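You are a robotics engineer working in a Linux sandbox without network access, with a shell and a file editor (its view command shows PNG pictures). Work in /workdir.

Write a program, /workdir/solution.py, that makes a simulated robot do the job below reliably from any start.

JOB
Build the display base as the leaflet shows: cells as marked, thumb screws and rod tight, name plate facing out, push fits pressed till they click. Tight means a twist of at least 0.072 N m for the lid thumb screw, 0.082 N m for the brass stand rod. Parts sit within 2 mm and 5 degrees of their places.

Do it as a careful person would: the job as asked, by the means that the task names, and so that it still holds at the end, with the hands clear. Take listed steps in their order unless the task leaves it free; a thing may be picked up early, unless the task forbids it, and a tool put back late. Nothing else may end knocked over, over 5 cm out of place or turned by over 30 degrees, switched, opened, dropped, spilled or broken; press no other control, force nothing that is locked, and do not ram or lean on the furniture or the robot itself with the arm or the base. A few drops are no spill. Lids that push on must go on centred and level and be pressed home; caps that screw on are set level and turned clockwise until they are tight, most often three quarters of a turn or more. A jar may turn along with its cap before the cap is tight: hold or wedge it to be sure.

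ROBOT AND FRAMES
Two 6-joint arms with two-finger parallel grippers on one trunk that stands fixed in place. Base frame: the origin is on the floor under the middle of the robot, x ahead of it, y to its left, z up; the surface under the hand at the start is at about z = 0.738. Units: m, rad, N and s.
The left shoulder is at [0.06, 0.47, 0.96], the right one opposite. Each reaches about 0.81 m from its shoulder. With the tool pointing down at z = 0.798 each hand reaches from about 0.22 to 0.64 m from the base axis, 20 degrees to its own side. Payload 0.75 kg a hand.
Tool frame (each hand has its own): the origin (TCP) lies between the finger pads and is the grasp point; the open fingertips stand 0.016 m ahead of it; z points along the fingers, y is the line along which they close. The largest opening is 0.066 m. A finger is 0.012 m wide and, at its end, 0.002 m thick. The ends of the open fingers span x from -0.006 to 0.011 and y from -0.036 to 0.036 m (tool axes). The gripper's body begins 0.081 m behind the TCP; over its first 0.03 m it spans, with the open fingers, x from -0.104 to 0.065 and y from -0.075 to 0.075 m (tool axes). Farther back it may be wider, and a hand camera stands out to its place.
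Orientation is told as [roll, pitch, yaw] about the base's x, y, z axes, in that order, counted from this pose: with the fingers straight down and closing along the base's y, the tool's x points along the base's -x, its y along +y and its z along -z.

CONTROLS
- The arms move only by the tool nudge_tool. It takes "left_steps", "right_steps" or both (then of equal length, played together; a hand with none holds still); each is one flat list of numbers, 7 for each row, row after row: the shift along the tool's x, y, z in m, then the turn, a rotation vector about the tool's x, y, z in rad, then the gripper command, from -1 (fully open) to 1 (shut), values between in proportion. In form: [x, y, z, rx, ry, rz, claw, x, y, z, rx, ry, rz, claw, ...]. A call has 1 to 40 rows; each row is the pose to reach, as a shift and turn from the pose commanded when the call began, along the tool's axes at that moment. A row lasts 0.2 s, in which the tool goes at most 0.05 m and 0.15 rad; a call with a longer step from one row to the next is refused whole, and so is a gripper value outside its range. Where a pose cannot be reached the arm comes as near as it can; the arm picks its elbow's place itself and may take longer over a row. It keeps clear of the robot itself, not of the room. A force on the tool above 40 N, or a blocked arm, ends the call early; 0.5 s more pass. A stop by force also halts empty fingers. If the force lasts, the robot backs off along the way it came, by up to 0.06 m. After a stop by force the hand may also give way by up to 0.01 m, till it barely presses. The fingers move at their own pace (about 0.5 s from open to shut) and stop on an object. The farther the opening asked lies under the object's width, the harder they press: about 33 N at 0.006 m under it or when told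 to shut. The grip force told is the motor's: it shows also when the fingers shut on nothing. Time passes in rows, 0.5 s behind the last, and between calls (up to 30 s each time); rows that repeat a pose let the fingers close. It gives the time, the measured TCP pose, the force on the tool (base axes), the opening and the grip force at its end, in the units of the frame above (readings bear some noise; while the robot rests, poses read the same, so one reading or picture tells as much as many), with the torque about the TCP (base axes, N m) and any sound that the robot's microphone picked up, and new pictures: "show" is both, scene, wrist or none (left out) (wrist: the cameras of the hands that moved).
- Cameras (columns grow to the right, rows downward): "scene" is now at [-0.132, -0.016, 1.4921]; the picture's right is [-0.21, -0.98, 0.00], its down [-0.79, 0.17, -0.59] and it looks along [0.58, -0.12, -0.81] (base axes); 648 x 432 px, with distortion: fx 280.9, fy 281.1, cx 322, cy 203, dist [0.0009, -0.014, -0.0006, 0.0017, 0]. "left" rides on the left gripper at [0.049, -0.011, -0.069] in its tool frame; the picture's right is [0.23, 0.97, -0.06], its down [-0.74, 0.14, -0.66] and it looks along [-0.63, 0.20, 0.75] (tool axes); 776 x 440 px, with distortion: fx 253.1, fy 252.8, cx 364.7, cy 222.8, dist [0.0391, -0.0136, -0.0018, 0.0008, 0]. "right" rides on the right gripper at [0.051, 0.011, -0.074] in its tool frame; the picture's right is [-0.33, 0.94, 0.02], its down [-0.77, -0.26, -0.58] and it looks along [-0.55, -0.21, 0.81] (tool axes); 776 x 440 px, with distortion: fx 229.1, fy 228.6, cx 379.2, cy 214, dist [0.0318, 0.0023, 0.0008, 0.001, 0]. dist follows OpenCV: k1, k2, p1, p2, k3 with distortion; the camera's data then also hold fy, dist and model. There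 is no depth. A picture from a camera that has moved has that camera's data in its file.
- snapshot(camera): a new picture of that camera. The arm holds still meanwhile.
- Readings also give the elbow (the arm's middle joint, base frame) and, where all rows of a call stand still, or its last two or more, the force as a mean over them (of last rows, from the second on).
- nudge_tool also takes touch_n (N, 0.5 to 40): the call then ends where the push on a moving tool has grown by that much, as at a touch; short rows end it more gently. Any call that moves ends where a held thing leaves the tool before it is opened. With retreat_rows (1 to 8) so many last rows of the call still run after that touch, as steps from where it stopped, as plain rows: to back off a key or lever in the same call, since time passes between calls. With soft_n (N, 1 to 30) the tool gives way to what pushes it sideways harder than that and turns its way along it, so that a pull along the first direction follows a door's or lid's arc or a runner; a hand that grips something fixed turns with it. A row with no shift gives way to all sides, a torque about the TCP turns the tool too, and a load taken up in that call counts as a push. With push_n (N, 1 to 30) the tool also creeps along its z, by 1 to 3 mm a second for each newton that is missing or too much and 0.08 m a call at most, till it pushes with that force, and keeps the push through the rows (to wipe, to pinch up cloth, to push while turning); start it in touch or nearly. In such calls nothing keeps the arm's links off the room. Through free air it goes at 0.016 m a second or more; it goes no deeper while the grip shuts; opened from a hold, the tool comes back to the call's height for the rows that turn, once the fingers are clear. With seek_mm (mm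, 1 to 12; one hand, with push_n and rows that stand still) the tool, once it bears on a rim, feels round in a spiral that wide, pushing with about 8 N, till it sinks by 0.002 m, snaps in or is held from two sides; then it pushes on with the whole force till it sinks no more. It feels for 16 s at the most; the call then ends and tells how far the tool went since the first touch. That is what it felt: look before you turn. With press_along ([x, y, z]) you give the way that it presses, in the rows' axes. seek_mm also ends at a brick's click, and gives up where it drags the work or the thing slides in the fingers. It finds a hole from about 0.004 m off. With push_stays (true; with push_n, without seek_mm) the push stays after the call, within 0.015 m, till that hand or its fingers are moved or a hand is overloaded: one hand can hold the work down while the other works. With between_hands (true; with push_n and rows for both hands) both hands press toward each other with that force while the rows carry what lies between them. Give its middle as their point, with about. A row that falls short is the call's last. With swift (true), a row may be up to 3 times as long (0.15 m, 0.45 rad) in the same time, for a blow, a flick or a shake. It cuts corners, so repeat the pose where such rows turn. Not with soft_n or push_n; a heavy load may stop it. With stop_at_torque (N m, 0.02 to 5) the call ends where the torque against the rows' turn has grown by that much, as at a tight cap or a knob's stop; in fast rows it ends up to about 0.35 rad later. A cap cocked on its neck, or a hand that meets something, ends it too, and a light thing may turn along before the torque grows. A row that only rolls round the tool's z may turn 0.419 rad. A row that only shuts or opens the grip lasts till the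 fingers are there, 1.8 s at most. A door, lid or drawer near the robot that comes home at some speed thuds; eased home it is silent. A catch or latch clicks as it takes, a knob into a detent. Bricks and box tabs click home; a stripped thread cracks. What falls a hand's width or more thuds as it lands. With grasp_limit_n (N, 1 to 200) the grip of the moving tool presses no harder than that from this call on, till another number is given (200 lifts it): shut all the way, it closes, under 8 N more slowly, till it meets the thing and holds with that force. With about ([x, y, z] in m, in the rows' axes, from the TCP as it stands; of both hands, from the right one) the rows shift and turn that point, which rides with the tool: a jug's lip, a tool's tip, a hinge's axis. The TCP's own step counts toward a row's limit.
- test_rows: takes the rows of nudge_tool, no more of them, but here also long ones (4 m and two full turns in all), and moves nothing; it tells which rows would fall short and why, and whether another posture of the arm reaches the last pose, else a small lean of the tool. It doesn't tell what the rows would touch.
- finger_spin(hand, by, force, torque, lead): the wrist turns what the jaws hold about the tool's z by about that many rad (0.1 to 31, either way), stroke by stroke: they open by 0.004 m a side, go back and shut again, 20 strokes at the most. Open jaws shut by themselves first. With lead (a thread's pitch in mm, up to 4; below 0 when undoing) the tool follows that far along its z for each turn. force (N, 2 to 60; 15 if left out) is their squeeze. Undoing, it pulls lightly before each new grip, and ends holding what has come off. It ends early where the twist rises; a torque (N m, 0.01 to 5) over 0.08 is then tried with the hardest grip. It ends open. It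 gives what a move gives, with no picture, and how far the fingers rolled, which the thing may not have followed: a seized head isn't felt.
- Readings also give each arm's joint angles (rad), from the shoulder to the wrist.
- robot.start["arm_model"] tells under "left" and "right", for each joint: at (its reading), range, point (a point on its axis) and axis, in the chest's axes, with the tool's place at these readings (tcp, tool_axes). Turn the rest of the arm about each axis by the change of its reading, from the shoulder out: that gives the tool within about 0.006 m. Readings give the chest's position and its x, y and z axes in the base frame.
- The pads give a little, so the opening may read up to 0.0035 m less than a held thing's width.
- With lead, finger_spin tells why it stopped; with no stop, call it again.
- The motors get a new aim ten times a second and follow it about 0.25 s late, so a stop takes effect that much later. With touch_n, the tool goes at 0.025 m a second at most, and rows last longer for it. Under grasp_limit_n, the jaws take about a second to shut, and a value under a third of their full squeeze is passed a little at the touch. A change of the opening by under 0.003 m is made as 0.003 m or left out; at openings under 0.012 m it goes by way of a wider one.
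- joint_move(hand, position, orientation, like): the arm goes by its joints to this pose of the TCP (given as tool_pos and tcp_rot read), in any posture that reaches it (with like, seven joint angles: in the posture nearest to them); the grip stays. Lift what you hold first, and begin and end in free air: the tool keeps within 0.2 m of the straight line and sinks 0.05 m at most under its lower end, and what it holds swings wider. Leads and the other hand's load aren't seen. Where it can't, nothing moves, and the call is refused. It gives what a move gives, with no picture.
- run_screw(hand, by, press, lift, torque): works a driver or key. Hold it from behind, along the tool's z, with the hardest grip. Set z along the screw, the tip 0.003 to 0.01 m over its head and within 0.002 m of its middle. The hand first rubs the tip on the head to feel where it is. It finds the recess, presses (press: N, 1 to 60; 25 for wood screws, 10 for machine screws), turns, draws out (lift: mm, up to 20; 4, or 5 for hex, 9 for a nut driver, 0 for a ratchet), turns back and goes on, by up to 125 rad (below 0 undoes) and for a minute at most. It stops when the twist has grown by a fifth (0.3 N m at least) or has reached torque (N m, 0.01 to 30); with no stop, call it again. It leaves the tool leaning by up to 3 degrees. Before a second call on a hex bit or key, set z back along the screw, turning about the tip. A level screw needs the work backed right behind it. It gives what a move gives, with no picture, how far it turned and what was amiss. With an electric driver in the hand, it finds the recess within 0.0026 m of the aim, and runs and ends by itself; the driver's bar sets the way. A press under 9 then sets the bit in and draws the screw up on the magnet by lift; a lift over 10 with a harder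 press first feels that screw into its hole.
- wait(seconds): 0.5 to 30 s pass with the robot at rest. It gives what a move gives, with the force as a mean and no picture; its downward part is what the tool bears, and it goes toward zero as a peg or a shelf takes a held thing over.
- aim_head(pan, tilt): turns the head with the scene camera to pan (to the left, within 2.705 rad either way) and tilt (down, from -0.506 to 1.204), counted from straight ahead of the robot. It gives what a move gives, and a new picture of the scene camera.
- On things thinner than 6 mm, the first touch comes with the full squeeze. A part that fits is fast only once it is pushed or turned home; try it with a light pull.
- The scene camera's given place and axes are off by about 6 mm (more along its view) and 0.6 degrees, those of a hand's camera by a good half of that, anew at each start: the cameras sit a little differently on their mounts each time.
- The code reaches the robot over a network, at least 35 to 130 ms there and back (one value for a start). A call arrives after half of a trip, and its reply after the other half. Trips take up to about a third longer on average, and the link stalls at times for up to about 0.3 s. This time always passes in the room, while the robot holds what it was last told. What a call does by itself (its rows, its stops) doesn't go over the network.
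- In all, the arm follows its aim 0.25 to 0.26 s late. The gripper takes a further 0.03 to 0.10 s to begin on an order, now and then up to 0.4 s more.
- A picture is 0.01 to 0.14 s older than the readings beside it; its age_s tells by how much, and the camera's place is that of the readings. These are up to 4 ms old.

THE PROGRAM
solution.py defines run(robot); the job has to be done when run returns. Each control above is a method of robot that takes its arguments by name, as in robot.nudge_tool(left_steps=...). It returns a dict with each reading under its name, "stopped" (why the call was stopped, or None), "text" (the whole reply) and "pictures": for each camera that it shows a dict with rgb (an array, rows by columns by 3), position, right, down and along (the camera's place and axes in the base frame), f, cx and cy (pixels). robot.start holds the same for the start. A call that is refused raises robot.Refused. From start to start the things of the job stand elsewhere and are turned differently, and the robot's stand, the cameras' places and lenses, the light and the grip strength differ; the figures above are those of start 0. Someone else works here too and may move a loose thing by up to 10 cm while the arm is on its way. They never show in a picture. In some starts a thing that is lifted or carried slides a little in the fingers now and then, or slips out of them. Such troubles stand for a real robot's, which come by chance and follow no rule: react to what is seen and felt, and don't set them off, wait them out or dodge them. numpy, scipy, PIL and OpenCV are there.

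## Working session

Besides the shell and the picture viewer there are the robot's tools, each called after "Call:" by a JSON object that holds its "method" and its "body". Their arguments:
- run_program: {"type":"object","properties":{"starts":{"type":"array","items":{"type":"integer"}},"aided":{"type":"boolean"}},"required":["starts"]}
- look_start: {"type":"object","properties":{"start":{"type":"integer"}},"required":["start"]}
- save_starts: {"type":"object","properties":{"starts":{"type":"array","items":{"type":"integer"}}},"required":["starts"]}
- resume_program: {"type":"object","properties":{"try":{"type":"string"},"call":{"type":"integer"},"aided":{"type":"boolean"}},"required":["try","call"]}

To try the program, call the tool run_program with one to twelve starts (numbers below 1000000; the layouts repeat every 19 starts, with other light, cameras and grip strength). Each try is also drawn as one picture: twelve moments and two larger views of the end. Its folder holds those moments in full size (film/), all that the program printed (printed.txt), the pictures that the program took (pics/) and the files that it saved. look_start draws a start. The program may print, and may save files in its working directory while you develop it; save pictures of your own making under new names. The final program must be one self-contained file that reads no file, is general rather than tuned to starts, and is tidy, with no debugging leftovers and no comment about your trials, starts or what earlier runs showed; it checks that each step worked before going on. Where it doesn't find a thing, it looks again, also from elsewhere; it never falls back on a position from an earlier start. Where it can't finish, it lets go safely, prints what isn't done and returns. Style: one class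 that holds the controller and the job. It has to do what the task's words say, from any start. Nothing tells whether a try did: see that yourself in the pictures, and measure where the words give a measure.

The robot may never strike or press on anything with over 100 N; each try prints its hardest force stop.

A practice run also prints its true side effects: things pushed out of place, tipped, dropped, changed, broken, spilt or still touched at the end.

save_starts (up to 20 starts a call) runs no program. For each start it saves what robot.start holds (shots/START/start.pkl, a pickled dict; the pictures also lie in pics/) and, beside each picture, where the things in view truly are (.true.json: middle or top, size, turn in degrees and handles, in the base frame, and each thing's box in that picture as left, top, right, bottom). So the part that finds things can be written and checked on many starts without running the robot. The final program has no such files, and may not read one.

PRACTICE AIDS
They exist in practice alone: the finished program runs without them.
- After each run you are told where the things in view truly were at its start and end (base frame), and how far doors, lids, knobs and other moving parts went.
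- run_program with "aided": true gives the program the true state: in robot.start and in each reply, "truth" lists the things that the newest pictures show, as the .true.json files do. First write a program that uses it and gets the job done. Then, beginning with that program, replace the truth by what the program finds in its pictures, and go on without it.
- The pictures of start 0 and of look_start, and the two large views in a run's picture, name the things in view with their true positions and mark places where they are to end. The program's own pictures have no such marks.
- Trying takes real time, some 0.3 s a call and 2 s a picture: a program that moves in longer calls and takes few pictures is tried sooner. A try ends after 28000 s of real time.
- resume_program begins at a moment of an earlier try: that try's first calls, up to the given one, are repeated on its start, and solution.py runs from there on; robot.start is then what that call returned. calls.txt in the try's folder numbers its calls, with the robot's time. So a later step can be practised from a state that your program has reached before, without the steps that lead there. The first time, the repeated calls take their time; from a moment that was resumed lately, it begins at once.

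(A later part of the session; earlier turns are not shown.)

```bash
cd /workdir && cat src/*.py | diff - solution.py && python tmp/lint.py; wc -l solution.py; python -c "import ast;ast.parse(open('solution.py').read())"; cat src/s_job.py
```

```text
unused def __init__
longest line 128 lines 2225 over 130: 0
[]
2225 solution.py
    # ------------------------------------------------------------ the job

    def loose(self, kind):
        return [part for part in self.parts if part.kind == kind and not part.step]

    def nearest_arm(self, point):
        return min(self.arms.values(), key=lambda arm: norm(apply(self.kit, point) - SHOULDER[arm.hand]) + 0.04 * arm.parked)

    def seek(self, kind, point=None):
        """Looks for a missing part: round the point where it was last, then all over the table."""
        rounds = [[np.array([side * x, y, 0]) * MM for x, y in SURVEY_SPOTS] for side in (1, -1)]
        if point is not None:
            rounds = [[point * (1, 1, 0)] * 3, *sorted(rounds, key=lambda points: norm(np.mean(points, 0) - point))]
        distance, lowest = (0.26, 0.19) if kind == "rod" else (0.22, 0)
        for points in rounds:
            if sum(part.kind == kind for part in self.parts) < COUNTS[kind]:
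                self.search(self.look_round(self.nearest_arm(np.mean(points, 0)), points, distance, lowest=lowest), point)

    def fetch(self, step):
        """Takes up a part for a step in a grasp that suits its place; on the way it may be put down and taken anew.

        Each time that no grasp has room, the hand's margins are squeezed a little more."""
        for _ in range(8):
            if not self.loose(step.kind):
                self.seek(step.kind)
            for self.in_work in self.loose(step.kind):
                if not self.in_work.read:
                    self.read_plate(self.in_work)
            plans = [(plan.cost, number, plan, part) for number, part in enumerate(self.loose(step.kind))
                     if (plan := self.route(part, self.goal(step)))]
            if not plans:
                self.squeeze = min(self.squeeze + 1.5 * MM * bool(self.loose(step.kind)), 4.5 * MM)
                raise Setback(f"no {step.kind} is found that a hand can take")
            _, _, plan, self.in_work = min(plans)
            plan.step, plan.twin = step, inv(self.goal(step)) @ plan.end
            if step.kind == "lid" and plan.final:
                self.preview(plan)
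            if self.pick(self.in_work, plan):
                if plan.final:
                    return plan.arm
                self.put_down(plan.arm, plan.end)
                self.in_work.relays += 1
                self.in_work.read = step.kind != "plate"
        raise Setback(f"no grasp takes the {step.kind} to its place")

    def preview(self, plan):
        """Looks at the box in the posture of a plan's end, before the load hides it."""
        self.call_up(plan.arm).claw = -1.0
        self.travel(plan.arm, shifted(self.grasp_pose(plan.grasp, plan.end, plan.depth), 0.045 * UP))
        self.observe(plan.arm)

    def place(self, step):
        """Puts a part into its seat, and sees that it has stayed there unless it clicked."""
        arm = self.fetch(step)
        part = arm.load
        self.insert(arm)
        part.pose = self.goal(step) @ part.plan.twin
        if not part.fast:
            self.grip(arm, 0.05)
            if not self.seated(self.inspect(part) if part.kind == "plate" else [self.observe(arm)], part):
                raise Setback(f"the {part.kind} does not sit in its place")

    def fasten(self, part):
        self.in_work = part
        if part.kind in PRESSES:
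            self.poke(part)
        elif part.kind in THREADS:
            self.tighten(part)
        part.fast = True

    def undone(self):
        """What is left to do, in order, as (step, part in its seat or None); both screws go in before one is tightened."""
        seats = [(step, next((part for part in self.parts if part.step is step), None)) for step in self.steps]
        kinds = [step.kind for step in self.steps]
        return sorted((seat for seat in seats if not (seat[1] and seat[1].fast)),
                      key=lambda seat: (kinds.index(seat[0].kind), bool(seat[1]) and seat[0].kind == "screw"))

    def free_hands(self):
        """Lets go of whatever is held, where it is safe, and draws the hands up."""
        for arm in self.arms.values():
            part = arm.load
            if part and part.plan.final and self.entered(arm):
                part.step = part.plan.step
            if part and not part.step and arm.width > MM:
                self.lift(arm, 0.035)
                self.put_back(arm)
            elif not arm.parked:
                self.press(arm, [0])
                self.grip(arm, arm.width + 6 * MM)
                if part:
                    part.pose, arm.load = self.tool(arm) @ part.in_hand, None
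                self.lift(arm, 0.04)

    def recover(self, stubborn):
        """Frees the hands and looks anew at the part in work; one that stubbornly won't click will be taken out again."""
        self.free_hands()
        part = self.in_work
        if not part or part.fast:
            return
        if not part.step or (stubborn and part.kind in PRESSES) or not self.seated(self.inspect(part), part):
            if part.kind == "rod":
                self.call_up(None)
            self.forget(part)
            self.seek(part.kind, apply(part.pose, part.model.middle))

    def build(self):
        """Works through the leaflet; after a setback the step is taken up again from what the cameras then show."""
        setbacks, upset = {}, False
        while self.undone():
            key = id(self.undone()[0][0])
            self.retries = setbacks.get(key, 0)
            try:
                if upset:
                    self.recover(stubborn=self.retries % 4 == 3)
                upset = False
                for step, part in self.undone()[:1]:
                    self.fasten(part) if part else self.place(step)
            except (Setback, self.robot.Refused) as setback:
                self.say(setback)
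                setbacks[key], upset = self.retries + 1, True
                if setbacks[key] > PATIENCE:
                    return
            for step, part in itertools.product(self.steps, self.parts):
                if part.step is step and part.fast:
                    part.pose = self.goal(step)

    def take_stock(self, pan, tilt):
        views = self.survey(pan, tilt)
        self.search(views)
        self.read_marks(views)

    def withdraw(self):
        """Takes the hands away; what one still holds is first set down right where it is."""
        for arm in self.arms.values():
            if arm.load:
                T = self.tool(arm)
                self.slide(arm, shifted(T, -self.clearance(arm, T, 0.2) * UP), 0.005, free=False)
                self.release(arm)
            self.park(arm)

    def attempt(self, stage, *arguments):
        try:
            stage(*arguments)
        except (Setback, self.robot.Refused) as setback:
            self.say(setback)
            return False
        return True

    def run(self):
        if any(self.attempt(self.take_stock, *gaze) for gaze in GAZES):
            self.attempt(self.build)
        if self.undone():
            self.attempt(self.free_hands)
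        if not self.attempt(self.withdraw) and self.attempt(self.free_hands):
            self.attempt(self.withdraw)
        left = [step.kind + (" (not fast)" if part else "") for step, part in self.undone()]
        print("Not done: " + ", ".join(left) if left else "The display base is built.")

    def say(self, setback):
        print(f"Setback: {setback}")


def run(robot):
    cv2.setNumThreads(1)
    Builder(robot).run()
```

Call:
{"method": "run_program", "body": {"starts": [133,134,135,136,137,138]}}

```text
start 133: the program ran to its end; ended at 2100 s after 984 calls; force stops 0; side effects: none; picture: runs/049_start133/film.png
truly, at the start (base frame, m): base lid middle [0.566, -0.283, 0.755], turned 95.0 degrees; name plate middle [0.368, -0.329, 0.758], turned 82.0 degrees; battery cell middle [0.412, 0.286, 0.753], turned 133.0 degrees; battery cell middle [0.491, 0.169, 0.753], turned -112.0 degrees; battery cell middle [0.453, 0.076, 0.754], turned -96.0 degrees; dimmer board middle [0.397, 0.209, 0.77], turned 6.0 degrees; flasher module middle [0.321, 0.22, 0.752], turned -106.0 degrees; lid thumb screw middle [0.426, -0.347, 0.754], turned 75.0 degrees; lid thumb screw middle [0.388, -0.277, 0.754], turned 176.0 degrees; dimmer cap middle [0.36, -0.229, 0.754], turned 39.0 degrees; uplight lamp middle [0.389, -0.205, 0.757], turned 86.0 degrees; uplight lamp middle [0.344, 0.143, 0.757], turned -126.0 degrees; brass stand rod middle [0.516, 0.249, 0.814], turned 123.0 degrees; hull mount middle [0.584, 0.249, 0.76], turned -144.0 degrees; display base box middle [0.488, -0.09, 0.763], turned -86.0 degrees; display base board middle [0.469, -0.091, 0.755], turned -86.0 degrees
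truly, at the end (base frame, m): base lid middle [0.486, -0.092, 0.784], turned -84.0 degrees; name plate middle [0.444, -0.059, 0.792], turned -84.0 degrees; lid thumb screw middle [0.494, -0.172, 0.78], turned 10.0 degrees; lid thumb screw middle [0.479, -0.012, 0.78], turned 54.0 degrees; dimmer cap middle [0.475, -0.138, 0.789], turned 50.0 degrees; uplight lamp middle [0.512, -0.038, 0.79], turned 42.0 degrees; uplight lamp middle [0.522, -0.139, 0.791], turned 179.0 degrees; brass stand rod middle [0.486, -0.092, 0.834], turned 71.0 degrees; hull mount middle [0.486, -0.092, 0.903], turned -100.0 degrees; yellow duster middle [0.461, -0.673, 0.757], its own corners [[0.536, -0.603, 0.739], [0.559, -0.713, 0.739], [0.443, -0.632, 0.778], [0.399, -0.566, 0.739]], 23% lying open
Setback: the right arm can't reach that far
Setback: no plate is found that a hand can take
Setback: no plate is found that a hand can take
Setback: the fingers missed the plate
The display base is built.

start 134: the program ran to its end; ended at 1746 s after 836 calls; force stops 1, the hardest at 40 N; side effects: none; picture: runs/049_start134/film.png
truly, at the start (base frame, m): base lid middle [0.526, -0.435, 0.752], turned -28.0 degrees; name plate middle [0.393, -0.345, 0.755], turned 89.0 degrees; battery cell middle [0.3, 0.183, 0.75], turned 81.0 degrees; battery cell middle [0.328, 0.039, 0.75], turned 40.0 degrees; battery cell middle [0.504, 0.158, 0.75], turned -6.0 degrees; dimmer board middle [0.415, 0.124, 0.764], turned 174.0 degrees; flasher module middle [0.458, 0.201, 0.748], turned -162.0 degrees; lid thumb screw middle [0.403, -0.234, 0.751], turned 10.0 degrees; lid thumb screw middle [0.449, 0.038, 0.751], turned 66.0 degrees; dimmer cap middle [0.348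, -0.278, 0.75], turned -39.0 degrees; uplight lamp middle [0.389, 0.225, 0.753], turned -26.0 degrees; uplight lamp middle [0.422, -0.308, 0.753], turned -29.0 degrees; brass stand rod middle [0.486, 0.216, 0.809], turned -72.0 degrees; hull mount middle [0.572, 0.148, 0.756], turned -174.0 degrees; display base box middle [0.484, -0.115, 0.76], turned -86.0 degrees; display base board middle [0.464, -0.117, 0.752], turned -86.0 degrees
truly, at the end (base frame, m): base lid middle [0.479, -0.121, 0.78], turned -85.0 degrees; name plate middle [0.437, -0.088, 0.788], turned -85.0 degrees; lid thumb screw middle [0.486, -0.201, 0.776], turned 16.0 degrees; lid thumb screw middle [0.471, -0.04, 0.776], turned 133.0 degrees; dimmer cap middle [0.467, -0.168, 0.786], turned -38.0 degrees; uplight lamp middle [0.515, -0.169, 0.787], turned -109.0 degrees; uplight lamp middle [0.506, -0.067, 0.787], turned -8.0 degrees; brass stand rod middle [0.479, -0.121, 0.831], turned 79.0 degrees; hull mount middle [0.479, -0.121, 0.901], turned -133.0 degrees; yellow duster middle [0.459, -0.698, 0.753], its own corners [[0.533, -0.628, 0.735], [0.557, -0.738, 0.735], [0.441, -0.657, 0.774], [0.396, -0.591, 0.735]], 23% lying open
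Setback: the left arm was stopped in row 4 (left hand): the force on the tool passed its limit at 40 N (the readings are from after the stop); the commanded pose is now the measured one
The display base is built.

start 135: the program ran to its end; ended at 1414 s after 693 calls; force stops 0; side effects: none; picture: runs/049_start135/film.png
truly, at the start (base frame, m): base lid middle [0.473, -0.264, 0.752], turned 83.0 degrees; name plate middle [0.3, -0.295, 0.755], turned 76.0 degrees; battery cell middle [0.484, 0.189, 0.751], turned -78.0 degrees; battery cell middle [0.315, -0.172, 0.751], turned 9.0 degrees; battery cell middle [0.283, 0.22, 0.751], turned -80.0 degrees; dimmer board middle [0.345, 0.21, 0.765], turned -165.0 degrees; flasher module middle [0.46, 0.311, 0.749], turned -179.0 degrees; lid thumb screw middle [0.395, -0.247, 0.751], turned -31.0 degrees; lid thumb screw middle [0.298, -0.235, 0.751], turned 99.0 degrees; dimmer cap middle [0.416, 0.296, 0.751], turned 100.0 degrees; uplight lamp middle [0.423, -0.4, 0.754], turned -128.0 degrees; uplight lamp middle [0.356, -0.243, 0.754], turned -92.0 degrees; brass stand rod middle [0.475, 0.271, 0.809], turned -89.0 degrees; hull mount middle [0.544, -0.078, 0.757], turned -19.0 degrees; display base box middle [0.434, -0.055, 0.76], turned -89.0 degrees; display base board middle [0.416, -0.056, 0.752], turned -89.0 degrees
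truly, at the end (base frame, m): base lid middle [0.431, -0.056, 0.78], turned -88.0 degrees; name plate middle [0.392, -0.022, 0.787], turned -88.0 degrees; lid thumb screw middle [0.428, 0.021, 0.776], turned 4.0 degrees; lid thumb screw middle [0.434, -0.133, 0.776], turned 12.0 degrees; dimmer cap middle [0.418, -0.1, 0.785], turned -14.0 degrees; uplight lamp middle [0.463, -0.104, 0.786], turned -95.0 degrees; uplight lamp middle [0.459, -0.006, 0.786], turned -135.0 degrees; brass stand rod middle [0.431, -0.056, 0.828], turned -118.0 degrees; hull mount middle [0.431, -0.056, 0.895], turned -9.0 degrees; yellow duster middle [0.384, -0.636, 0.754], its own corners [[0.461, -0.57, 0.736], [0.48, -0.68, 0.736], [0.367, -0.595, 0.775], [0.326, -0.527, 0.737]], 23% lying open
The display base is built.

start 136: the program ran to its end; ended at 1404 s after 685 calls; force stops 0; side effects: none; picture: runs/049_start136/film.png
truly, at the start (base frame, m): base lid middle [0.468, -0.391, 0.75], turned -86.0 degrees; name plate middle [0.318, -0.405, 0.753], turned 84.0 degrees; battery cell middle [0.413, 0.017, 0.751], turned 5.0 degrees; battery cell middle [0.49, 0.01, 0.748], turned 171.0 degrees; battery cell middle [0.534, 0.201, 0.748], turned 132.0 degrees; dimmer board middle [0.415, 0.239, 0.753], turned -59.0 degrees; flasher module middle [0.312, 0.132, 0.747], turned 158.0 degrees; lid thumb screw middle [0.326, -0.295, 0.749], turned 100.0 degrees; lid thumb screw middle [0.295, -0.374, 0.749], turned 154.0 degrees; dimmer cap middle [0.378, -0.385, 0.749], turned 122.0 degrees; uplight lamp middle [0.34, 0.059, 0.752], turned 159.0 degrees; uplight lamp middle [0.343, -0.513, 0.752], turned -32.0 degrees; brass stand rod middle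 [0.484, 0.157, 0.807], turned -89.0 degrees; hull mount middle [0.587, 0.15, 0.746], turned -95.0 degrees; display base box middle [0.44, -0.172, 0.758], turned -89.0 degrees; display base board middle [0.421, -0.172, 0.75], turned -89.0 degrees
truly, at the end (base frame, m): base lid middle [0.438, -0.174, 0.778], turned -91.0 degrees; name plate middle [0.401, -0.138, 0.786], turned -91.0 degrees; lid thumb screw middle [0.44, -0.096, 0.774], turned 99.0 degrees; lid thumb screw middle [0.438, -0.252, 0.774], turned 1.0 degrees; dimmer cap middle [0.423, -0.217, 0.783], turned 135.0 degrees; uplight lamp middle [0.468, -0.224, 0.785], turned -71.0 degrees; uplight lamp middle [0.469, -0.125, 0.784], turned 13.0 degrees; brass stand rod middle [0.439, -0.174, 0.826], turned -48.0 degrees; hull mount middle [0.439, -0.174, 0.895], turned -149.0 degrees; yellow duster middle [0.384, -0.752, 0.752], its own corners [[0.462, -0.686, 0.734], [0.48, -0.797, 0.734], [0.368, -0.71, 0.773], [0.327, -0.642, 0.735]], 23% lying open
The display base is built.

start 137: the program ran to its end; ended at 1475 s after 726 calls; force stops 0; side effects: none; picture: runs/049_start137/film.png
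truly, at the start (base frame, m): base lid middle [0.475, -0.379, 0.751], turned -85.0 degrees; name plate middle [0.285, -0.415, 0.754], turned 68.0 degrees; battery cell middle [0.314, 0.043, 0.749], turned -21.0 degrees; battery cell middle [0.568, 0.227, 0.74], turned 160.0 degrees; battery cell middle [0.389, 0.207, 0.749], turned -47.0 degrees; dimmer board middle [0.391, 0.009, 0.76], turned -102.0 degrees; flasher module middle [0.448, -0.011, 0.747], turned 174.0 degrees; lid thumb screw middle [0.37, -0.489, 0.75], turned 96.0 degrees; lid thumb screw middle [0.264, -0.465, 0.75], turned 93.0 degrees; dimmer cap middle [0.331, 0.141, 0.749], turned -113.0 degrees; uplight lamp middle [0.348, -0.522, 0.752], turned 116.0 degrees; uplight lamp middle [0.277, -0.356, 0.752], turned -154.0 degrees; brass stand rod middle [0.497, 0.151, 0.808], turned -93.0 degrees; hull mount middle [0.582, -0.13, 0.747], turned -149.0 degrees; display base box middle [0.432, -0.176, 0.758], turned -93.0 degrees; display base board middle [0.413, -0.175, 0.751], turned -93.0 degrees
truly, at the end (base frame, m): base lid middle [0.427, -0.181, 0.778], turned -94.0 degrees; name plate middle [0.39, -0.144, 0.786], turned -94.0 degrees; lid thumb screw middle [0.422, -0.259, 0.775], turned -136.0 degrees; lid thumb screw middle [0.432, -0.103, 0.775], turned 133.0 degrees; dimmer cap middle [0.409, -0.224, 0.784], turned 63.0 degrees; uplight lamp middle [0.46, -0.134, 0.786], turned 174.0 degrees; uplight lamp middle [0.454, -0.233, 0.785], turned -143.0 degrees; brass stand rod middle [0.427, -0.181, 0.827], turned 96.0 degrees; hull mount middle [0.427, -0.181, 0.896], turned -154.0 degrees; yellow duster middle [0.338, -0.751, 0.752], its own corners [[0.42, -0.691, 0.734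], [0.43, -0.802, 0.734], [0.324, -0.709, 0.774], [0.288, -0.638, 0.735]], 23% lying open
Setback: the right arm was stopped in row 7 (right hand): the held thing left the tool; the commanded pose is now the measured one
The display base is built.

start 138: the program ran to its end; ended at 1946 s after 896 calls; force stops 0; side effects: none; picture: runs/049_start138/film.png
truly, at the start (base frame, m): base lid middle [0.534, -0.235, 0.76], turned -78.0 degrees; name plate middle [0.363, -0.309, 0.763], turned 85.0 degrees; battery cell middle [0.312, 0.19, 0.758], turned 122.0 degrees; battery cell middle [0.494, 0.224, 0.758], turned 55.0 degrees; battery cell middle [0.322, 0.369, 0.75], turned -121.0 degrees; dimmer board middle [0.416, 0.254, 0.772], turned 134.0 degrees; flasher module middle [0.452, 0.222, 0.757], turned 75.0 degrees; lid thumb screw middle [0.43, -0.313, 0.759], turned 83.0 degrees; lid thumb screw middle [0.355, -0.25, 0.759], turned 13.0 degrees; dimmer cap middle [0.423, -0.351, 0.759], turned 180.0 degrees; uplight lamp middle [0.356, -0.187, 0.762], turned -179.0 degrees; uplight lamp middle [0.458, 0.123, 0.762], turned -22.0 degrees; brass stand rod middle [0.493, 0.289, 0.818], turned -85.0 degrees; hull mount middle [0.545, 0.315, 0.765], turned 72.0 degrees; display base box middle [0.473, -0.045, 0.768], turned -85.0 degrees; display base board middle [0.454, -0.046, 0.76], turned -85.0 degrees
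truly, at the end (base frame, m): base lid middle [0.468, -0.043, 0.788], turned -83.0 degrees; name plate middle [0.425, -0.012, 0.796], turned -83.0 degrees; lid thumb screw middle [0.459, 0.034, 0.784], turned 144.0 degrees; lid thumb screw middle [0.477, -0.122, 0.784], turned 111.0 degrees; dimmer cap middle [0.458, -0.089, 0.793], turned -155.0 degrees; uplight lamp middle [0.504, -0.089, 0.795], turned -154.0 degrees; uplight lamp middle [0.493, 0.01, 0.794], turned -38.0 degrees; brass stand rod middle [0.468, -0.044, 0.837], turned -127.0 degrees; hull mount middle [0.468, -0.044, 0.906], turned -42.0 degrees; yellow duster middle [0.46, -0.628, 0.762], its own corners [[0.533, -0.556, 0.744], [0.558, -0.666, 0.744], [0.441, -0.587, 0.783], [0.395, -0.522, 0.745]], 23% lying open
Setback: the mount is not where it was
The display base is built.
```

```bash
cd /workdir && ls runs | tail -8 && ls runs/049_start133 runs/049_start133/film && cat src/*.py | diff - solution.py && diff solution.py runs/049_start133/solution.py && echo same
```

```text
048_start131
048_start132
049_start133
049_start134
049_start135
049_start136
049_start137
049_start138
runs/049_start133:
calls.txt
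film
film.png
pics
printed.txt
solution.py

runs/049_start133/film:
00_0s.png
01_56s.png
02_106s.png
03_211s.png
04_340s.png
05_472s.png
06_752s.png
07_978s.png
08_1212s.png
09_1489s.png
10_1744s.png
11_2100s.png
same
```

View /workdir/runs/049_start133/film.png

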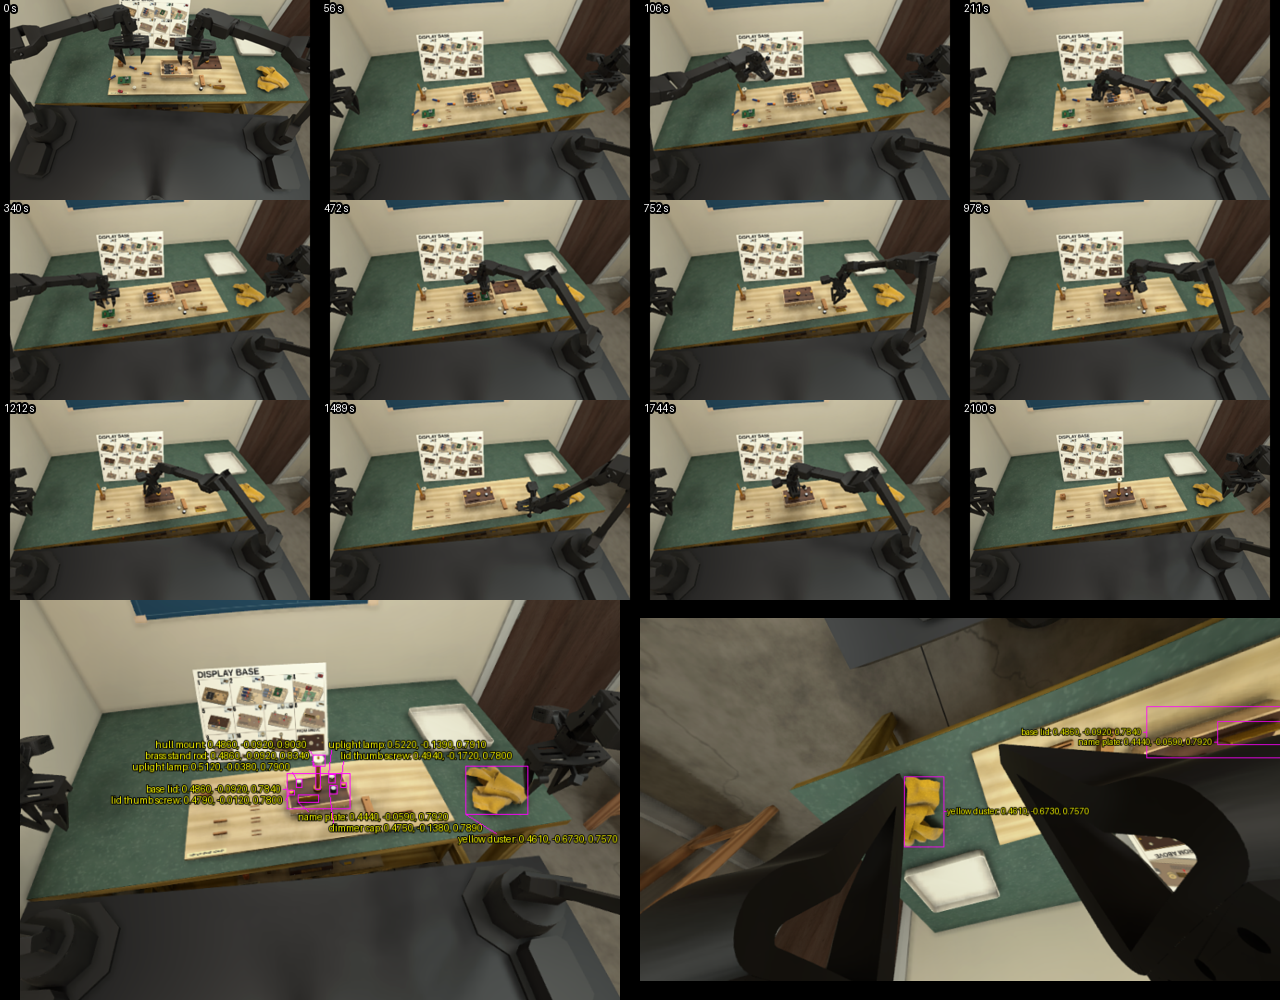

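```bash
cd /workdir && head -5 runs/049_start133/calls.txt | cut -c1-300; for s in 133 134 135 136 137 138; do echo $s $(grep -ci click runs/049_start$s/calls.txt) $(grep -ci thud runs/049_start$s/calls.txt) $(grep -ci crack runs/049_start$s/calls.txt) $(grep -c finger_spin runs/049_start$s/calls.txt); done; grep -i "finger_spin" runs/049_start135/calls.txt | cut -c1-300; cat src/r_screw.py
```

```text
1 1.8 s joint_move
2 3.8 s joint_move
3 5.0 s aim_head
4 11.3 s nudge_tool
5 11.4 s snapshot
133 0 0 0 0
134 0 0 0 0
135 0 0 0 0
136 0 0 0 0
137 0 0 0 0
138 0 0 0 0
    # ------------------------------------------------------------ screwing

    def swing(self, part):
        """The arm that turns an upright part farthest in one hold, and the tool's poses about its axis, clockwise."""
        heights, width = THREADS[part.kind].heights, THREADS[part.kind].width
        obstacles, best = self.scenery(part) + self.furniture, (3, None, None)
        axis = pose(p=self.goal(part.step)[:3, 3])
        for tilt, height, arm in itertools.product((0, -12, -22, 22, -30, 30, -36, -42, 42, -50), heights, self.arms.values()):
            hold = pose(ry(tilt * DEG) @ POINTING_DOWN, height * part.model.unit * UP) @ pose(p=4.5 * MM * UP - TIP)
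            if best[0] > 60 or gap_between([(HAND_BODY, hold)], [(part.model, pose(p=7 * MM * UP))], 0.01) < 8 * MM:
                continue
            poses = [pose(rz(-yaw * DEG)) @ hold for yaw in range(0, 360, 5)]
            joints = [self.joints(arm, axis @ T) for T in poses]
            free = [q is not None and q[2] > 0.65 and q[4] > 0.4 and abs(q[5]) < 2.95
                    and self.line(arm, axis @ T, shifted(axis @ T, 0.03 * UP))
                    and self.room(shifted(axis @ T, 2 * MM * UP), (width + 14) * MM, obstacles) > 1.5 * MM
                    for q, T in zip(joints, poses)]
            arc = []
            for k in range(-len(poses), len(poses)):
                smooth = free[k] and arc and abs(joints[k] - joints[k - 1]).max() < 0.25
                arc = [*arc, poses[k]] if smooth else [poses[k]] if free[k] else []
                if len(arc) * (1 - abs(tilt) / 150) > best[0]:
                    best = (len(arc) * (1 - abs(tilt) / 150), arm, arc)
        if not best[1]:
            raise Setback(f"no hand can turn the {part.kind}")
        return best[1:]

    def tight(self, part):
        """Whether a threaded part is down, and the hardest grip has lately slipped on it or brought it no lower."""
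        turns, torques, heights = np.reshape(part.twists[::-1], (-1, 3)).T
        lately = np.cumsum(turns) < 3.5
        if len(turns) >= 5 and torques[:5].mean() > 0.1:
            return heights[0] < 4.5 * MM
        stalled = not lately.all() and heights[lately][-1] - heights[0] < 0.8 * MM
        return stalled and heights[0] < (4.5 if torques[lately].mean() > 0.065 else 2.2) * MM

    def tighten(self, part):
        """Turns a threaded part, stroke by stroke, till it is tight."""
        thread, earlier = THREADS[part.kind], len(part.twists)
        arm, arc = self.swing(part)

        def holds():
            return pose(p=self.goal(part.step)[:3, 3] + np.clip(self.proud(part) - 2 * MM, 0, 4 * MM) * UP) @ arc

        self.open_to(self.call_up(arm), (thread.width + 22) * MM)
        self.travel(arm, holds()[0] @ pose(p=-0.025 * UP))
        self.observe(arm)
        self.open_to(arm, (thread.width + 14) * MM)
        while not self.tight(part):
            if sum(turns for turns, _, _ in part.twists[earlier:]) > thread.turns:
                raise Setback(f"the {part.kind} does not get tight")
            self.settle(arm, holds()[0], TIP, 1.2 * MM, 2)
            part.pose = shifted(self.goal(part.step), self.proud(part) * UP)
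            part.pose, _ = self.refit([self.observe(arm)], part, spread((0.3, 0.3, 2), (0.7, 0.7, 0)), np.zeros(3))
            if norm(apply(self.tool(arm), TIP) - apply(holds()[0], TIP)) > 2 * MM:
                self.slide(arm, holds()[0])
            self.stroke(arm, part, holds())
        self.slide(arm, self.tool(arm) @ pose(p=-0.025 * UP), free=False)
        self.open_to(arm, 0.05)
        self.lift(arm, 0.03)

    def stroke(self, arm, part, holds):
        """Grips a part, turns it through some poses of the tool, lets go and turns back.

        The stroke is cut short where the twist rises, since fingers that slip for long roll off."""
        width, upright = THREADS[part.kind].width, holds[0][2, 2] < -0.999
        path, speed = [q for q in (self.joints(arm, T) for T in holds) if q is not None], 0.09 if upright else 0.04
        self.grip(arm, 0)
        if abs(arm.width - width * part.model.unit + MM) > 2.5 * MM or len(path) < 5:
            raise Setback(f"the fingers missed the {part.kind}")
        rows, done = [path[0]] + self.eased(arm, path, speed)[:-4], []
        for stretch in np.array_split(rows, max(round(len(path) / 24), 1)):
            push = 2.5 if len(part.twists) > 2 and self.proud(part) < 5 * MM else 5
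            torque, done = self.twist(arm, list(stretch), push, upright), [*stretch[::-1], *done]
            part.twists.append((len(stretch) / len(rows) * (len(path) - 3) / 72, torque, self.proud(part)))
            if torque > 0.08 or norm((self.tool(arm) - self.tool(arm, done[0]))[:2, 3]) > 3.5 * MM:
                break
        self.press(arm, [1, 0])
        self.open_to(arm, (width + 14) * MM)
        back = done + np.outer(np.linspace(1, 0, len(done)), (arm.q - done[0]) * (upright, upright, upright, 0, 0, 0))
        self.follow(arm, [arm.q] * 3 + ([] if self.tight(part) else self.eased(arm, [arm.q, *back], speed)), swift=upright)

    def twist(self, arm, path, push, swift):
        """Turns what the fingers hold along a path, pushing it down; gives the torque at the end, as reckoned in two ways."""
        self.bear(arm, path, [-push * UP] * len(path), swift=swift)
        return (arm.wrench[3:] @ arm.read[:3, 2] + STIFFNESS[5] * (arm.q - arm.aim)[5]) / 2 / arm.read[2, 2]
```

Call:
{"method": "run_program", "body": {"starts": [139,140,141,142,143,144,145]}}

```text
start 139: the program ran to its end; ended at 1540 s after 765 calls; force stops 0; side effects: none; picture: runs/050_start139/film.png
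truly, at the start (base frame, m): base lid middle [0.487, -0.394, 0.752], turned -75.0 degrees; name plate middle [0.334, -0.414, 0.755], turned 97.0 degrees; battery cell middle [0.437, 0.219, 0.742], turned -173.0 degrees; battery cell middle [0.447, 0.093, 0.75], turned 113.0 degrees; battery cell middle [0.303, 0.002, 0.75], turned -138.0 degrees; dimmer board middle [0.353, 0.184, 0.759], turned -46.0 degrees; flasher module middle [0.506, 0.1, 0.748], turned 118.0 degrees; lid thumb screw middle [0.358, -0.486, 0.751], turned -134.0 degrees; lid thumb screw middle [0.302, -0.437, 0.751], turned 168.0 degrees; dimmer cap middle [0.351, -0.349, 0.751], turned 59.0 degrees; uplight lamp middle [0.348, 0.082, 0.753], turned 71.0 degrees; uplight lamp middle [0.384, -0.38, 0.753], turned 150.0 degrees; brass stand rod middle [0.5, 0.132, 0.808], turned -90.0 degrees; hull mount middle [0.56, -0.134, 0.756], turned 22.0 degrees; display base box middle [0.456, -0.187, 0.759], turned -90.0 degrees; display base board middle [0.437, -0.188, 0.752], turned -90.0 degrees
truly, at the end (base frame, m): base lid middle [0.454, -0.19, 0.779], turned -89.0 degrees; name plate middle [0.417, -0.156, 0.786], turned -89.0 degrees; flasher module middle [0.471, -0.225, 0.765], turned 90.0 degrees; lid thumb screw middle [0.455, -0.265, 0.775], turned -134.0 degrees; lid thumb screw middle [0.453, -0.114, 0.775], turned -160.0 degrees; dimmer cap middle [0.44, -0.232, 0.784], turned 6.0 degrees; uplight lamp middle [0.485, -0.237, 0.785], turned -79.0 degrees; uplight lamp middle [0.483, -0.141, 0.786], turned 177.0 degrees; brass stand rod middle [0.454, -0.19, 0.826], turned 68.0 degrees; hull mount middle [0.454, -0.19, 0.892], turned 24.0 degrees; yellow duster middle [0.397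, -0.767, 0.754], its own corners [[0.475, -0.702, 0.736], [0.492, -0.813, 0.736], [0.381, -0.726, 0.775], [0.34, -0.657, 0.737]], 23% lying open
The display base is built.

start 140: the program ran to its end; ended at 1994 s after 901 calls; force stops 0; side effects: none; picture: runs/050_start140/film.png
truly, at the start (base frame, m): base lid middle [0.537, -0.292, 0.749], turned -79.0 degrees; name plate middle [0.357, -0.325, 0.752], turned 89.0 degrees; battery cell middle [0.349, 0.171, 0.747], turned 68.0 degrees; battery cell middle [0.449, 0.16, 0.747], turned -153.0 degrees; battery cell middle [0.488, 0.272, 0.747], turned -175.0 degrees; dimmer board middle [0.408, 0.318, 0.756], turned 16.0 degrees; flasher module middle [0.42, 0.086, 0.745], turned -58.0 degrees; lid thumb screw middle [0.34, -0.236, 0.748], turned 113.0 degrees; lid thumb screw middle [0.419, -0.257, 0.748], turned 0.0 degrees; dimmer cap middle [0.586, 0.342, 0.739], turned -8.0 degrees; uplight lamp middle [0.393, -0.146, 0.75], turned -127.0 degrees; uplight lamp middle [0.462, -0.373, 0.75], turned -66.0 degrees; brass stand rod middle [0.534, 0.272, 0.808], turned 70.0 degrees; hull mount middle [0.586, 0.054, 0.754], turned 21.0 degrees; display base box middle [0.492, -0.067, 0.757], turned -89.0 degrees; display base board middle [0.472, -0.068, 0.749], turned -89.0 degrees
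truly, at the end (base frame, m): base lid middle [0.476, -0.078, 0.778], turned -90.0 degrees; name plate middle [0.437, -0.042, 0.785], turned -90.0 degrees; lid thumb screw middle [0.477, 0.002, 0.774], turned -46.0 degrees; lid thumb screw middle [0.475, -0.158, 0.774], turned 17.0 degrees; dimmer cap middle [0.46, -0.123, 0.783], turned 17.0 degrees; uplight lamp middle [0.508, -0.027, 0.784], turned -171.0 degrees; uplight lamp middle [0.507, -0.129, 0.784], turned -31.0 degrees; brass stand rod middle [0.476, -0.078, 0.827], turned -4.0 degrees; hull mount middle [0.476, -0.078, 0.898], turned -18.0 degrees; yellow duster middle [0.44, -0.648, 0.75], its own corners [[0.518, -0.582, 0.732], [0.536, -0.692, 0.732], [0.424, -0.607, 0.771], [0.382, -0.539, 0.733]], 23% lying open
Setback: the cell is not where it was
Setback: the left arm was stopped in row 6 (left hand): the held thing left the tool; the commanded pose is now the measured one
Setback: the right arm can't reach that far
The display base is built.

start 141: the program ran to its end; ended at 1657 s after 779 calls; force stops 0; side effects: none; picture: runs/050_start141/film.png
truly, at the start (base frame, m): base lid middle [0.482, -0.447, 0.761], turned -105.0 degrees; name plate middle [0.321, -0.398, 0.764], turned 102.0 degrees; battery cell middle [0.287, 0.091, 0.759], turned -126.0 degrees; battery cell middle [0.344, 0.042, 0.759], turned -141.0 degrees; battery cell middle [0.474, 0.072, 0.759], turned 76.0 degrees; dimmer board middle [0.38, 0.151, 0.772], turned -166.0 degrees; flasher module middle [0.55, 0.228, 0.749], turned -34.0 degrees; lid thumb screw middle [0.411, 0.0, 0.76], turned 0.0 degrees; lid thumb screw middle [0.353, -0.367, 0.76], turned -167.0 degrees;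 dimmer cap middle [0.478, 0.207, 0.754], turned -178.0 degrees; uplight lamp middle [0.37, -0.395, 0.763], turned 38.0 degrees; uplight lamp middle [0.368, -0.488, 0.763], turned 150.0 degrees; brass stand rod middle [0.482, 0.144, 0.817], turned -89.0 degrees; hull mount middle [0.589, -0.045, 0.757], turned -77.0 degrees; display base box middle [0.441, -0.178, 0.769], turned -89.0 degrees; display base board middle [0.423, -0.179, 0.761], turned -89.0 degrees
truly, at the end (base frame, m): base lid middle [0.436, -0.184, 0.788], turned -90.0 degrees; name plate middle [0.399, -0.149, 0.796], turned -90.0 degrees; lid thumb screw middle [0.436, -0.26, 0.785], turned 15.0 degrees; lid thumb screw middle [0.436, -0.107, 0.785], turned 129.0 degrees; dimmer cap middle [0.421, -0.226, 0.793], turned -101.0 degrees; uplight lamp middle [0.466, -0.232, 0.795], turned 53.0 degrees; uplight lamp middle [0.466, -0.135, 0.795], turned -170.0 degrees; brass stand rod middle [0.436, -0.183, 0.836], turned -134.0 degrees; hull mount middle [0.436, -0.183, 0.903], turned -88.0 degrees; yellow duster middle [0.39, -0.759, 0.763], its own corners [[0.467, -0.693, 0.745], [0.485, -0.803, 0.745], [0.373, -0.718, 0.785], [0.332, -0.649, 0.746]], 23% lying open
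The display base is built.

start 142: the program ran to its end; ended at 1402 s after 655 calls; force stops 0; side effects: none; picture: runs/050_start142/film.png
truly, at the start (base frame, m): base lid middle [0.446, -0.296, 0.751], turned -67.0 degrees; name plate middle [0.3, -0.259, 0.754], turned 91.0 degrees; battery cell middle [0.443, 0.238, 0.749], turned 176.0 degrees; battery cell middle [0.395, 0.339, 0.749], turned 23.0 degrees; battery cell middle [0.348, 0.125, 0.75], turned -104.0 degrees; dimmer board middle [0.359, 0.264, 0.764], turned -116.0 degrees; flasher module middle [0.258, 0.204, 0.748], turned 8.0 degrees; lid thumb screw middle [0.383, -0.362, 0.75], turned 125.0 degrees; lid thumb screw middle [0.261, -0.232, 0.75], turned 1.0 degrees; dimmer cap middle [0.548, 0.348, 0.742], turned 62.0 degrees; uplight lamp middle [0.442, -0.184, 0.753], turned -153.0 degrees; uplight lamp middle [0.403, -0.188, 0.753], turned -166.0 degrees; brass stand rod middle [0.444, 0.293, 0.807], turned -89.0 degrees; hull mount middle [0.518, 0.105, 0.756], turned -173.0 degrees; display base box middle [0.406, -0.029, 0.759], turned -89.0 degrees; display base board middle [0.387, -0.029, 0.751], turned -89.0 degrees
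truly, at the end (base frame, m): base lid middle [0.401, -0.033, 0.778], turned -89.0 degrees; name plate middle [0.363, 0.001, 0.786], turned -89.0 degrees; lid thumb screw middle [0.402, -0.108, 0.775], turned 180.0 degrees; lid thumb screw middle [0.4, 0.044, 0.775], turned 130.0 degrees; dimmer cap middle [0.387, -0.075, 0.783], turned 16.0 degrees; uplight lamp middle [0.43, 0.016, 0.784], turned -120.0 degrees; uplight lamp middle [0.431, -0.08, 0.785], turned -168.0 degrees; brass stand rod middle [0.401, -0.032, 0.826], turned 86.0 degrees; hull mount middle [0.401, -0.032, 0.892], turned 162.0 degrees; yellow duster middle [0.358, -0.609, 0.753], its own corners [[0.435, -0.543, 0.736], [0.454, -0.653, 0.736], [0.341, -0.568, 0.775], [0.299, -0.5, 0.736]], 23% lying open
Setback: the right arm was stopped in row 7 (right hand): the held thing left the tool; the commanded pose is now the measured one
The display base is built.

start 143: the program ran to its end; ended at 1748 s after 834 calls; force stops 0; side effects: none; picture: runs/050_start143/film.png
truly, at the start (base frame, m): base lid middle [0.48, -0.356, 0.758], turned -129.0 degrees; name plate middle [0.362, -0.378, 0.761], turned 93.0 degrees; battery cell middle [0.342, 0.21, 0.756], turned 47.0 degrees; battery cell middle [0.397, 0.226, 0.756], turned -91.0 degrees; battery cell middle [0.415, 0.069, 0.756], turned 87.0 degrees; dimmer board middle [0.501, 0.078, 0.764], turned 80.0 degrees; flasher module middle [0.51, 0.136, 0.754], turned 162.0 degrees; lid thumb screw middle [0.498, -0.471, 0.757], turned 90.0 degrees; lid thumb screw middle [0.336, -0.371, 0.757], turned 153.0 degrees; dimmer cap middle [0.458, 0.161, 0.756], turned -27.0 degrees; uplight lamp middle [0.342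, -0.276, 0.759], turned 173.0 degrees; uplight lamp middle [0.388, -0.487, 0.759], turned 13.0 degrees; brass stand rod middle [0.505, 0.187, 0.814], turned -87.0 degrees; hull mount middle [0.618, -0.077, 0.754], turned 4.0 degrees; display base box middle [0.473, -0.137, 0.765], turned -87.0 degrees; display base board middle [0.454, -0.138, 0.758], turned -87.0 degrees
truly, at the end (base frame, m): base lid middle [0.469, -0.141, 0.785], turned -87.0 degrees; name plate middle [0.43, -0.108, 0.792], turned -88.0 degrees; lid thumb screw middle [0.473, -0.218, 0.781], turned 127.0 degrees; lid thumb screw middle [0.466, -0.065, 0.781], turned 125.0 degrees; dimmer cap middle [0.456, -0.185, 0.79], turned -59.0 degrees; uplight lamp middle [0.501, -0.188, 0.792], turned 160.0 degrees; uplight lamp middle [0.497, -0.091, 0.791], turned -147.0 degrees; brass stand rod middle [0.469, -0.141, 0.833], turned 1.0 degrees; hull mount middle [0.469, -0.141, 0.899], turned 9.0 degrees; yellow duster middle [0.437, -0.719, 0.76], its own corners [[0.513, -0.651, 0.742], [0.534, -0.761, 0.742], [0.42, -0.678, 0.781], [0.377, -0.611, 0.742]], 23% lying open
The display base is built.

start 144: the program ran to its end; ended at 1735 s after 795 calls; force stops 0; side effects: none; picture: runs/050_start144/film.png
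truly, at the start (base frame, m): base lid middle [0.455, -0.342, 0.761], turned 86.0 degrees; name plate middle [0.306, -0.305, 0.764], turned 84.0 degrees; battery cell middle [0.439, 0.262, 0.759], turned -145.0 degrees; battery cell middle [0.364, 0.133, 0.759], turned -10.0 degrees; battery cell middle [0.459, 0.158, 0.759], turned 97.0 degrees; dimmer board middle [0.428, 0.057, 0.769], turned -119.0 degrees; lid thumb screw middle [0.356, -0.316, 0.76], turned -109.0 degrees; lid thumb screw middle [0.288, -0.252, 0.76], turned 57.0 degrees; dimmer cap middle [0.297, -0.369, 0.759], turned 102.0 degrees; uplight lamp middle [0.358, -0.387, 0.762], turned -151.0 degrees; uplight lamp middle [0.337, 0.262, 0.762], turned -145.0 degrees; brass stand rod middle [0.518, 0.225, 0.817], turned 27.0 degrees; hull mount middle [0.594, 0.012, 0.757], turned 18.0 degrees; display base box middle [0.44, -0.089, 0.768], turned -96.0 degrees; display base board middle [0.421, -0.087, 0.761], turned -96.0 degrees
truly, at the end (base frame, m): base lid middle [0.434, -0.092, 0.788], turned -94.0 degrees; name plate middle [0.4, -0.054, 0.795], turned -94.0 degrees; lid thumb screw middle [0.429, -0.168, 0.784], turned 144.0 degrees; lid thumb screw middle [0.44, -0.016, 0.784], turned -137.0 degrees; dimmer cap middle [0.416, -0.133, 0.793], turned 106.0 degrees; uplight lamp middle [0.467, -0.046, 0.794], turned -62.0 degrees; uplight lamp middle [0.46, -0.142, 0.795], turned -176.0 degrees; brass stand rod middle [0.434, -0.092, 0.835], turned 100.0 degrees; hull mount middle [0.434, -0.092, 0.902], turned -8.0 degrees; yellow duster middle [0.321, -0.66, 0.763], its own corners [[0.405, -0.603, 0.745], [0.41, -0.715, 0.745], [0.309, -0.617, 0.784], [0.276, -0.544, 0.745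]], 23% lying open
Setback: the left arm can't reach that far
The display base is built.

start 145: the program ran to its end; ended at 1671 s after 810 calls; force stops 1, the hardest at 40 N; side effects: none; picture: runs/050_start145/film.png
truly, at the start (base frame, m): base lid middle [0.513, -0.306, 0.762], turned -82.0 degrees; name plate middle [0.357, -0.319, 0.765], turned 78.0 degrees; battery cell middle [0.538, 0.272, 0.76], turned -41.0 degrees; battery cell middle [0.419, 0.283, 0.76], turned 168.0 degrees; battery cell middle [0.476, 0.268, 0.76], turned 69.0 degrees; dimmer board middle [0.387, 0.156, 0.774], turned -27.0 degrees; flasher module middle [0.396, 0.057, 0.759], turned -80.0 degrees; lid thumb screw middle [0.311, -0.248, 0.761], turned 82.0 degrees; lid thumb screw middle [0.391, -0.414, 0.761], turned -67.0 degrees; dimmer cap middle [0.312, -0.328, 0.761], turned 117.0 degrees; uplight lamp middle [0.349, -0.264, 0.764], turned -82.0 degrees; uplight lamp middle [0.514, 0.213, 0.764], turned 12.0 degrees; brass stand rod middle [0.532, 0.237, 0.82], turned 17.0 degrees; hull mount middle [0.573, -0.19, 0.767], turned 97.0 degrees; display base box middle [0.468, -0.091, 0.77], turned -93.0 degrees; display base board middle [0.449, -0.09, 0.762], turned -93.0 degrees
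truly, at the end (base frame, m): base lid middle [0.459, -0.093, 0.79], turned -90.0 degrees; name plate middle [0.421, -0.058, 0.798], turned -90.0 degrees; lid thumb screw middle [0.46, -0.014, 0.786], turned -116.0 degrees; lid thumb screw middle [0.459, -0.171, 0.786], turned 85.0 degrees; dimmer cap middle [0.444, -0.137, 0.795], turned 136.0 degrees; uplight lamp middle [0.49, -0.043, 0.797], turned -115.0 degrees; uplight lamp middle [0.49, -0.143, 0.796], turned -113.0 degrees; brass stand rod middle [0.46, -0.093, 0.839], turned -25.0 degrees; hull mount middle [0.46, -0.093, 0.908], turned 96.0 degrees; yellow duster middle [0.377, -0.666, 0.764], its own corners [[0.458, -0.606, 0.746], [0.469, -0.717, 0.746], [0.363, -0.624, 0.785], [0.326, -0.553, 0.747]], 23% lying open
Setback: the left arm was stopped in row 12 (left hand): the force on the tool passed its limit at 40 N (the readings are from after the stop); the commanded pose is now the measured one
The display base is built.
```

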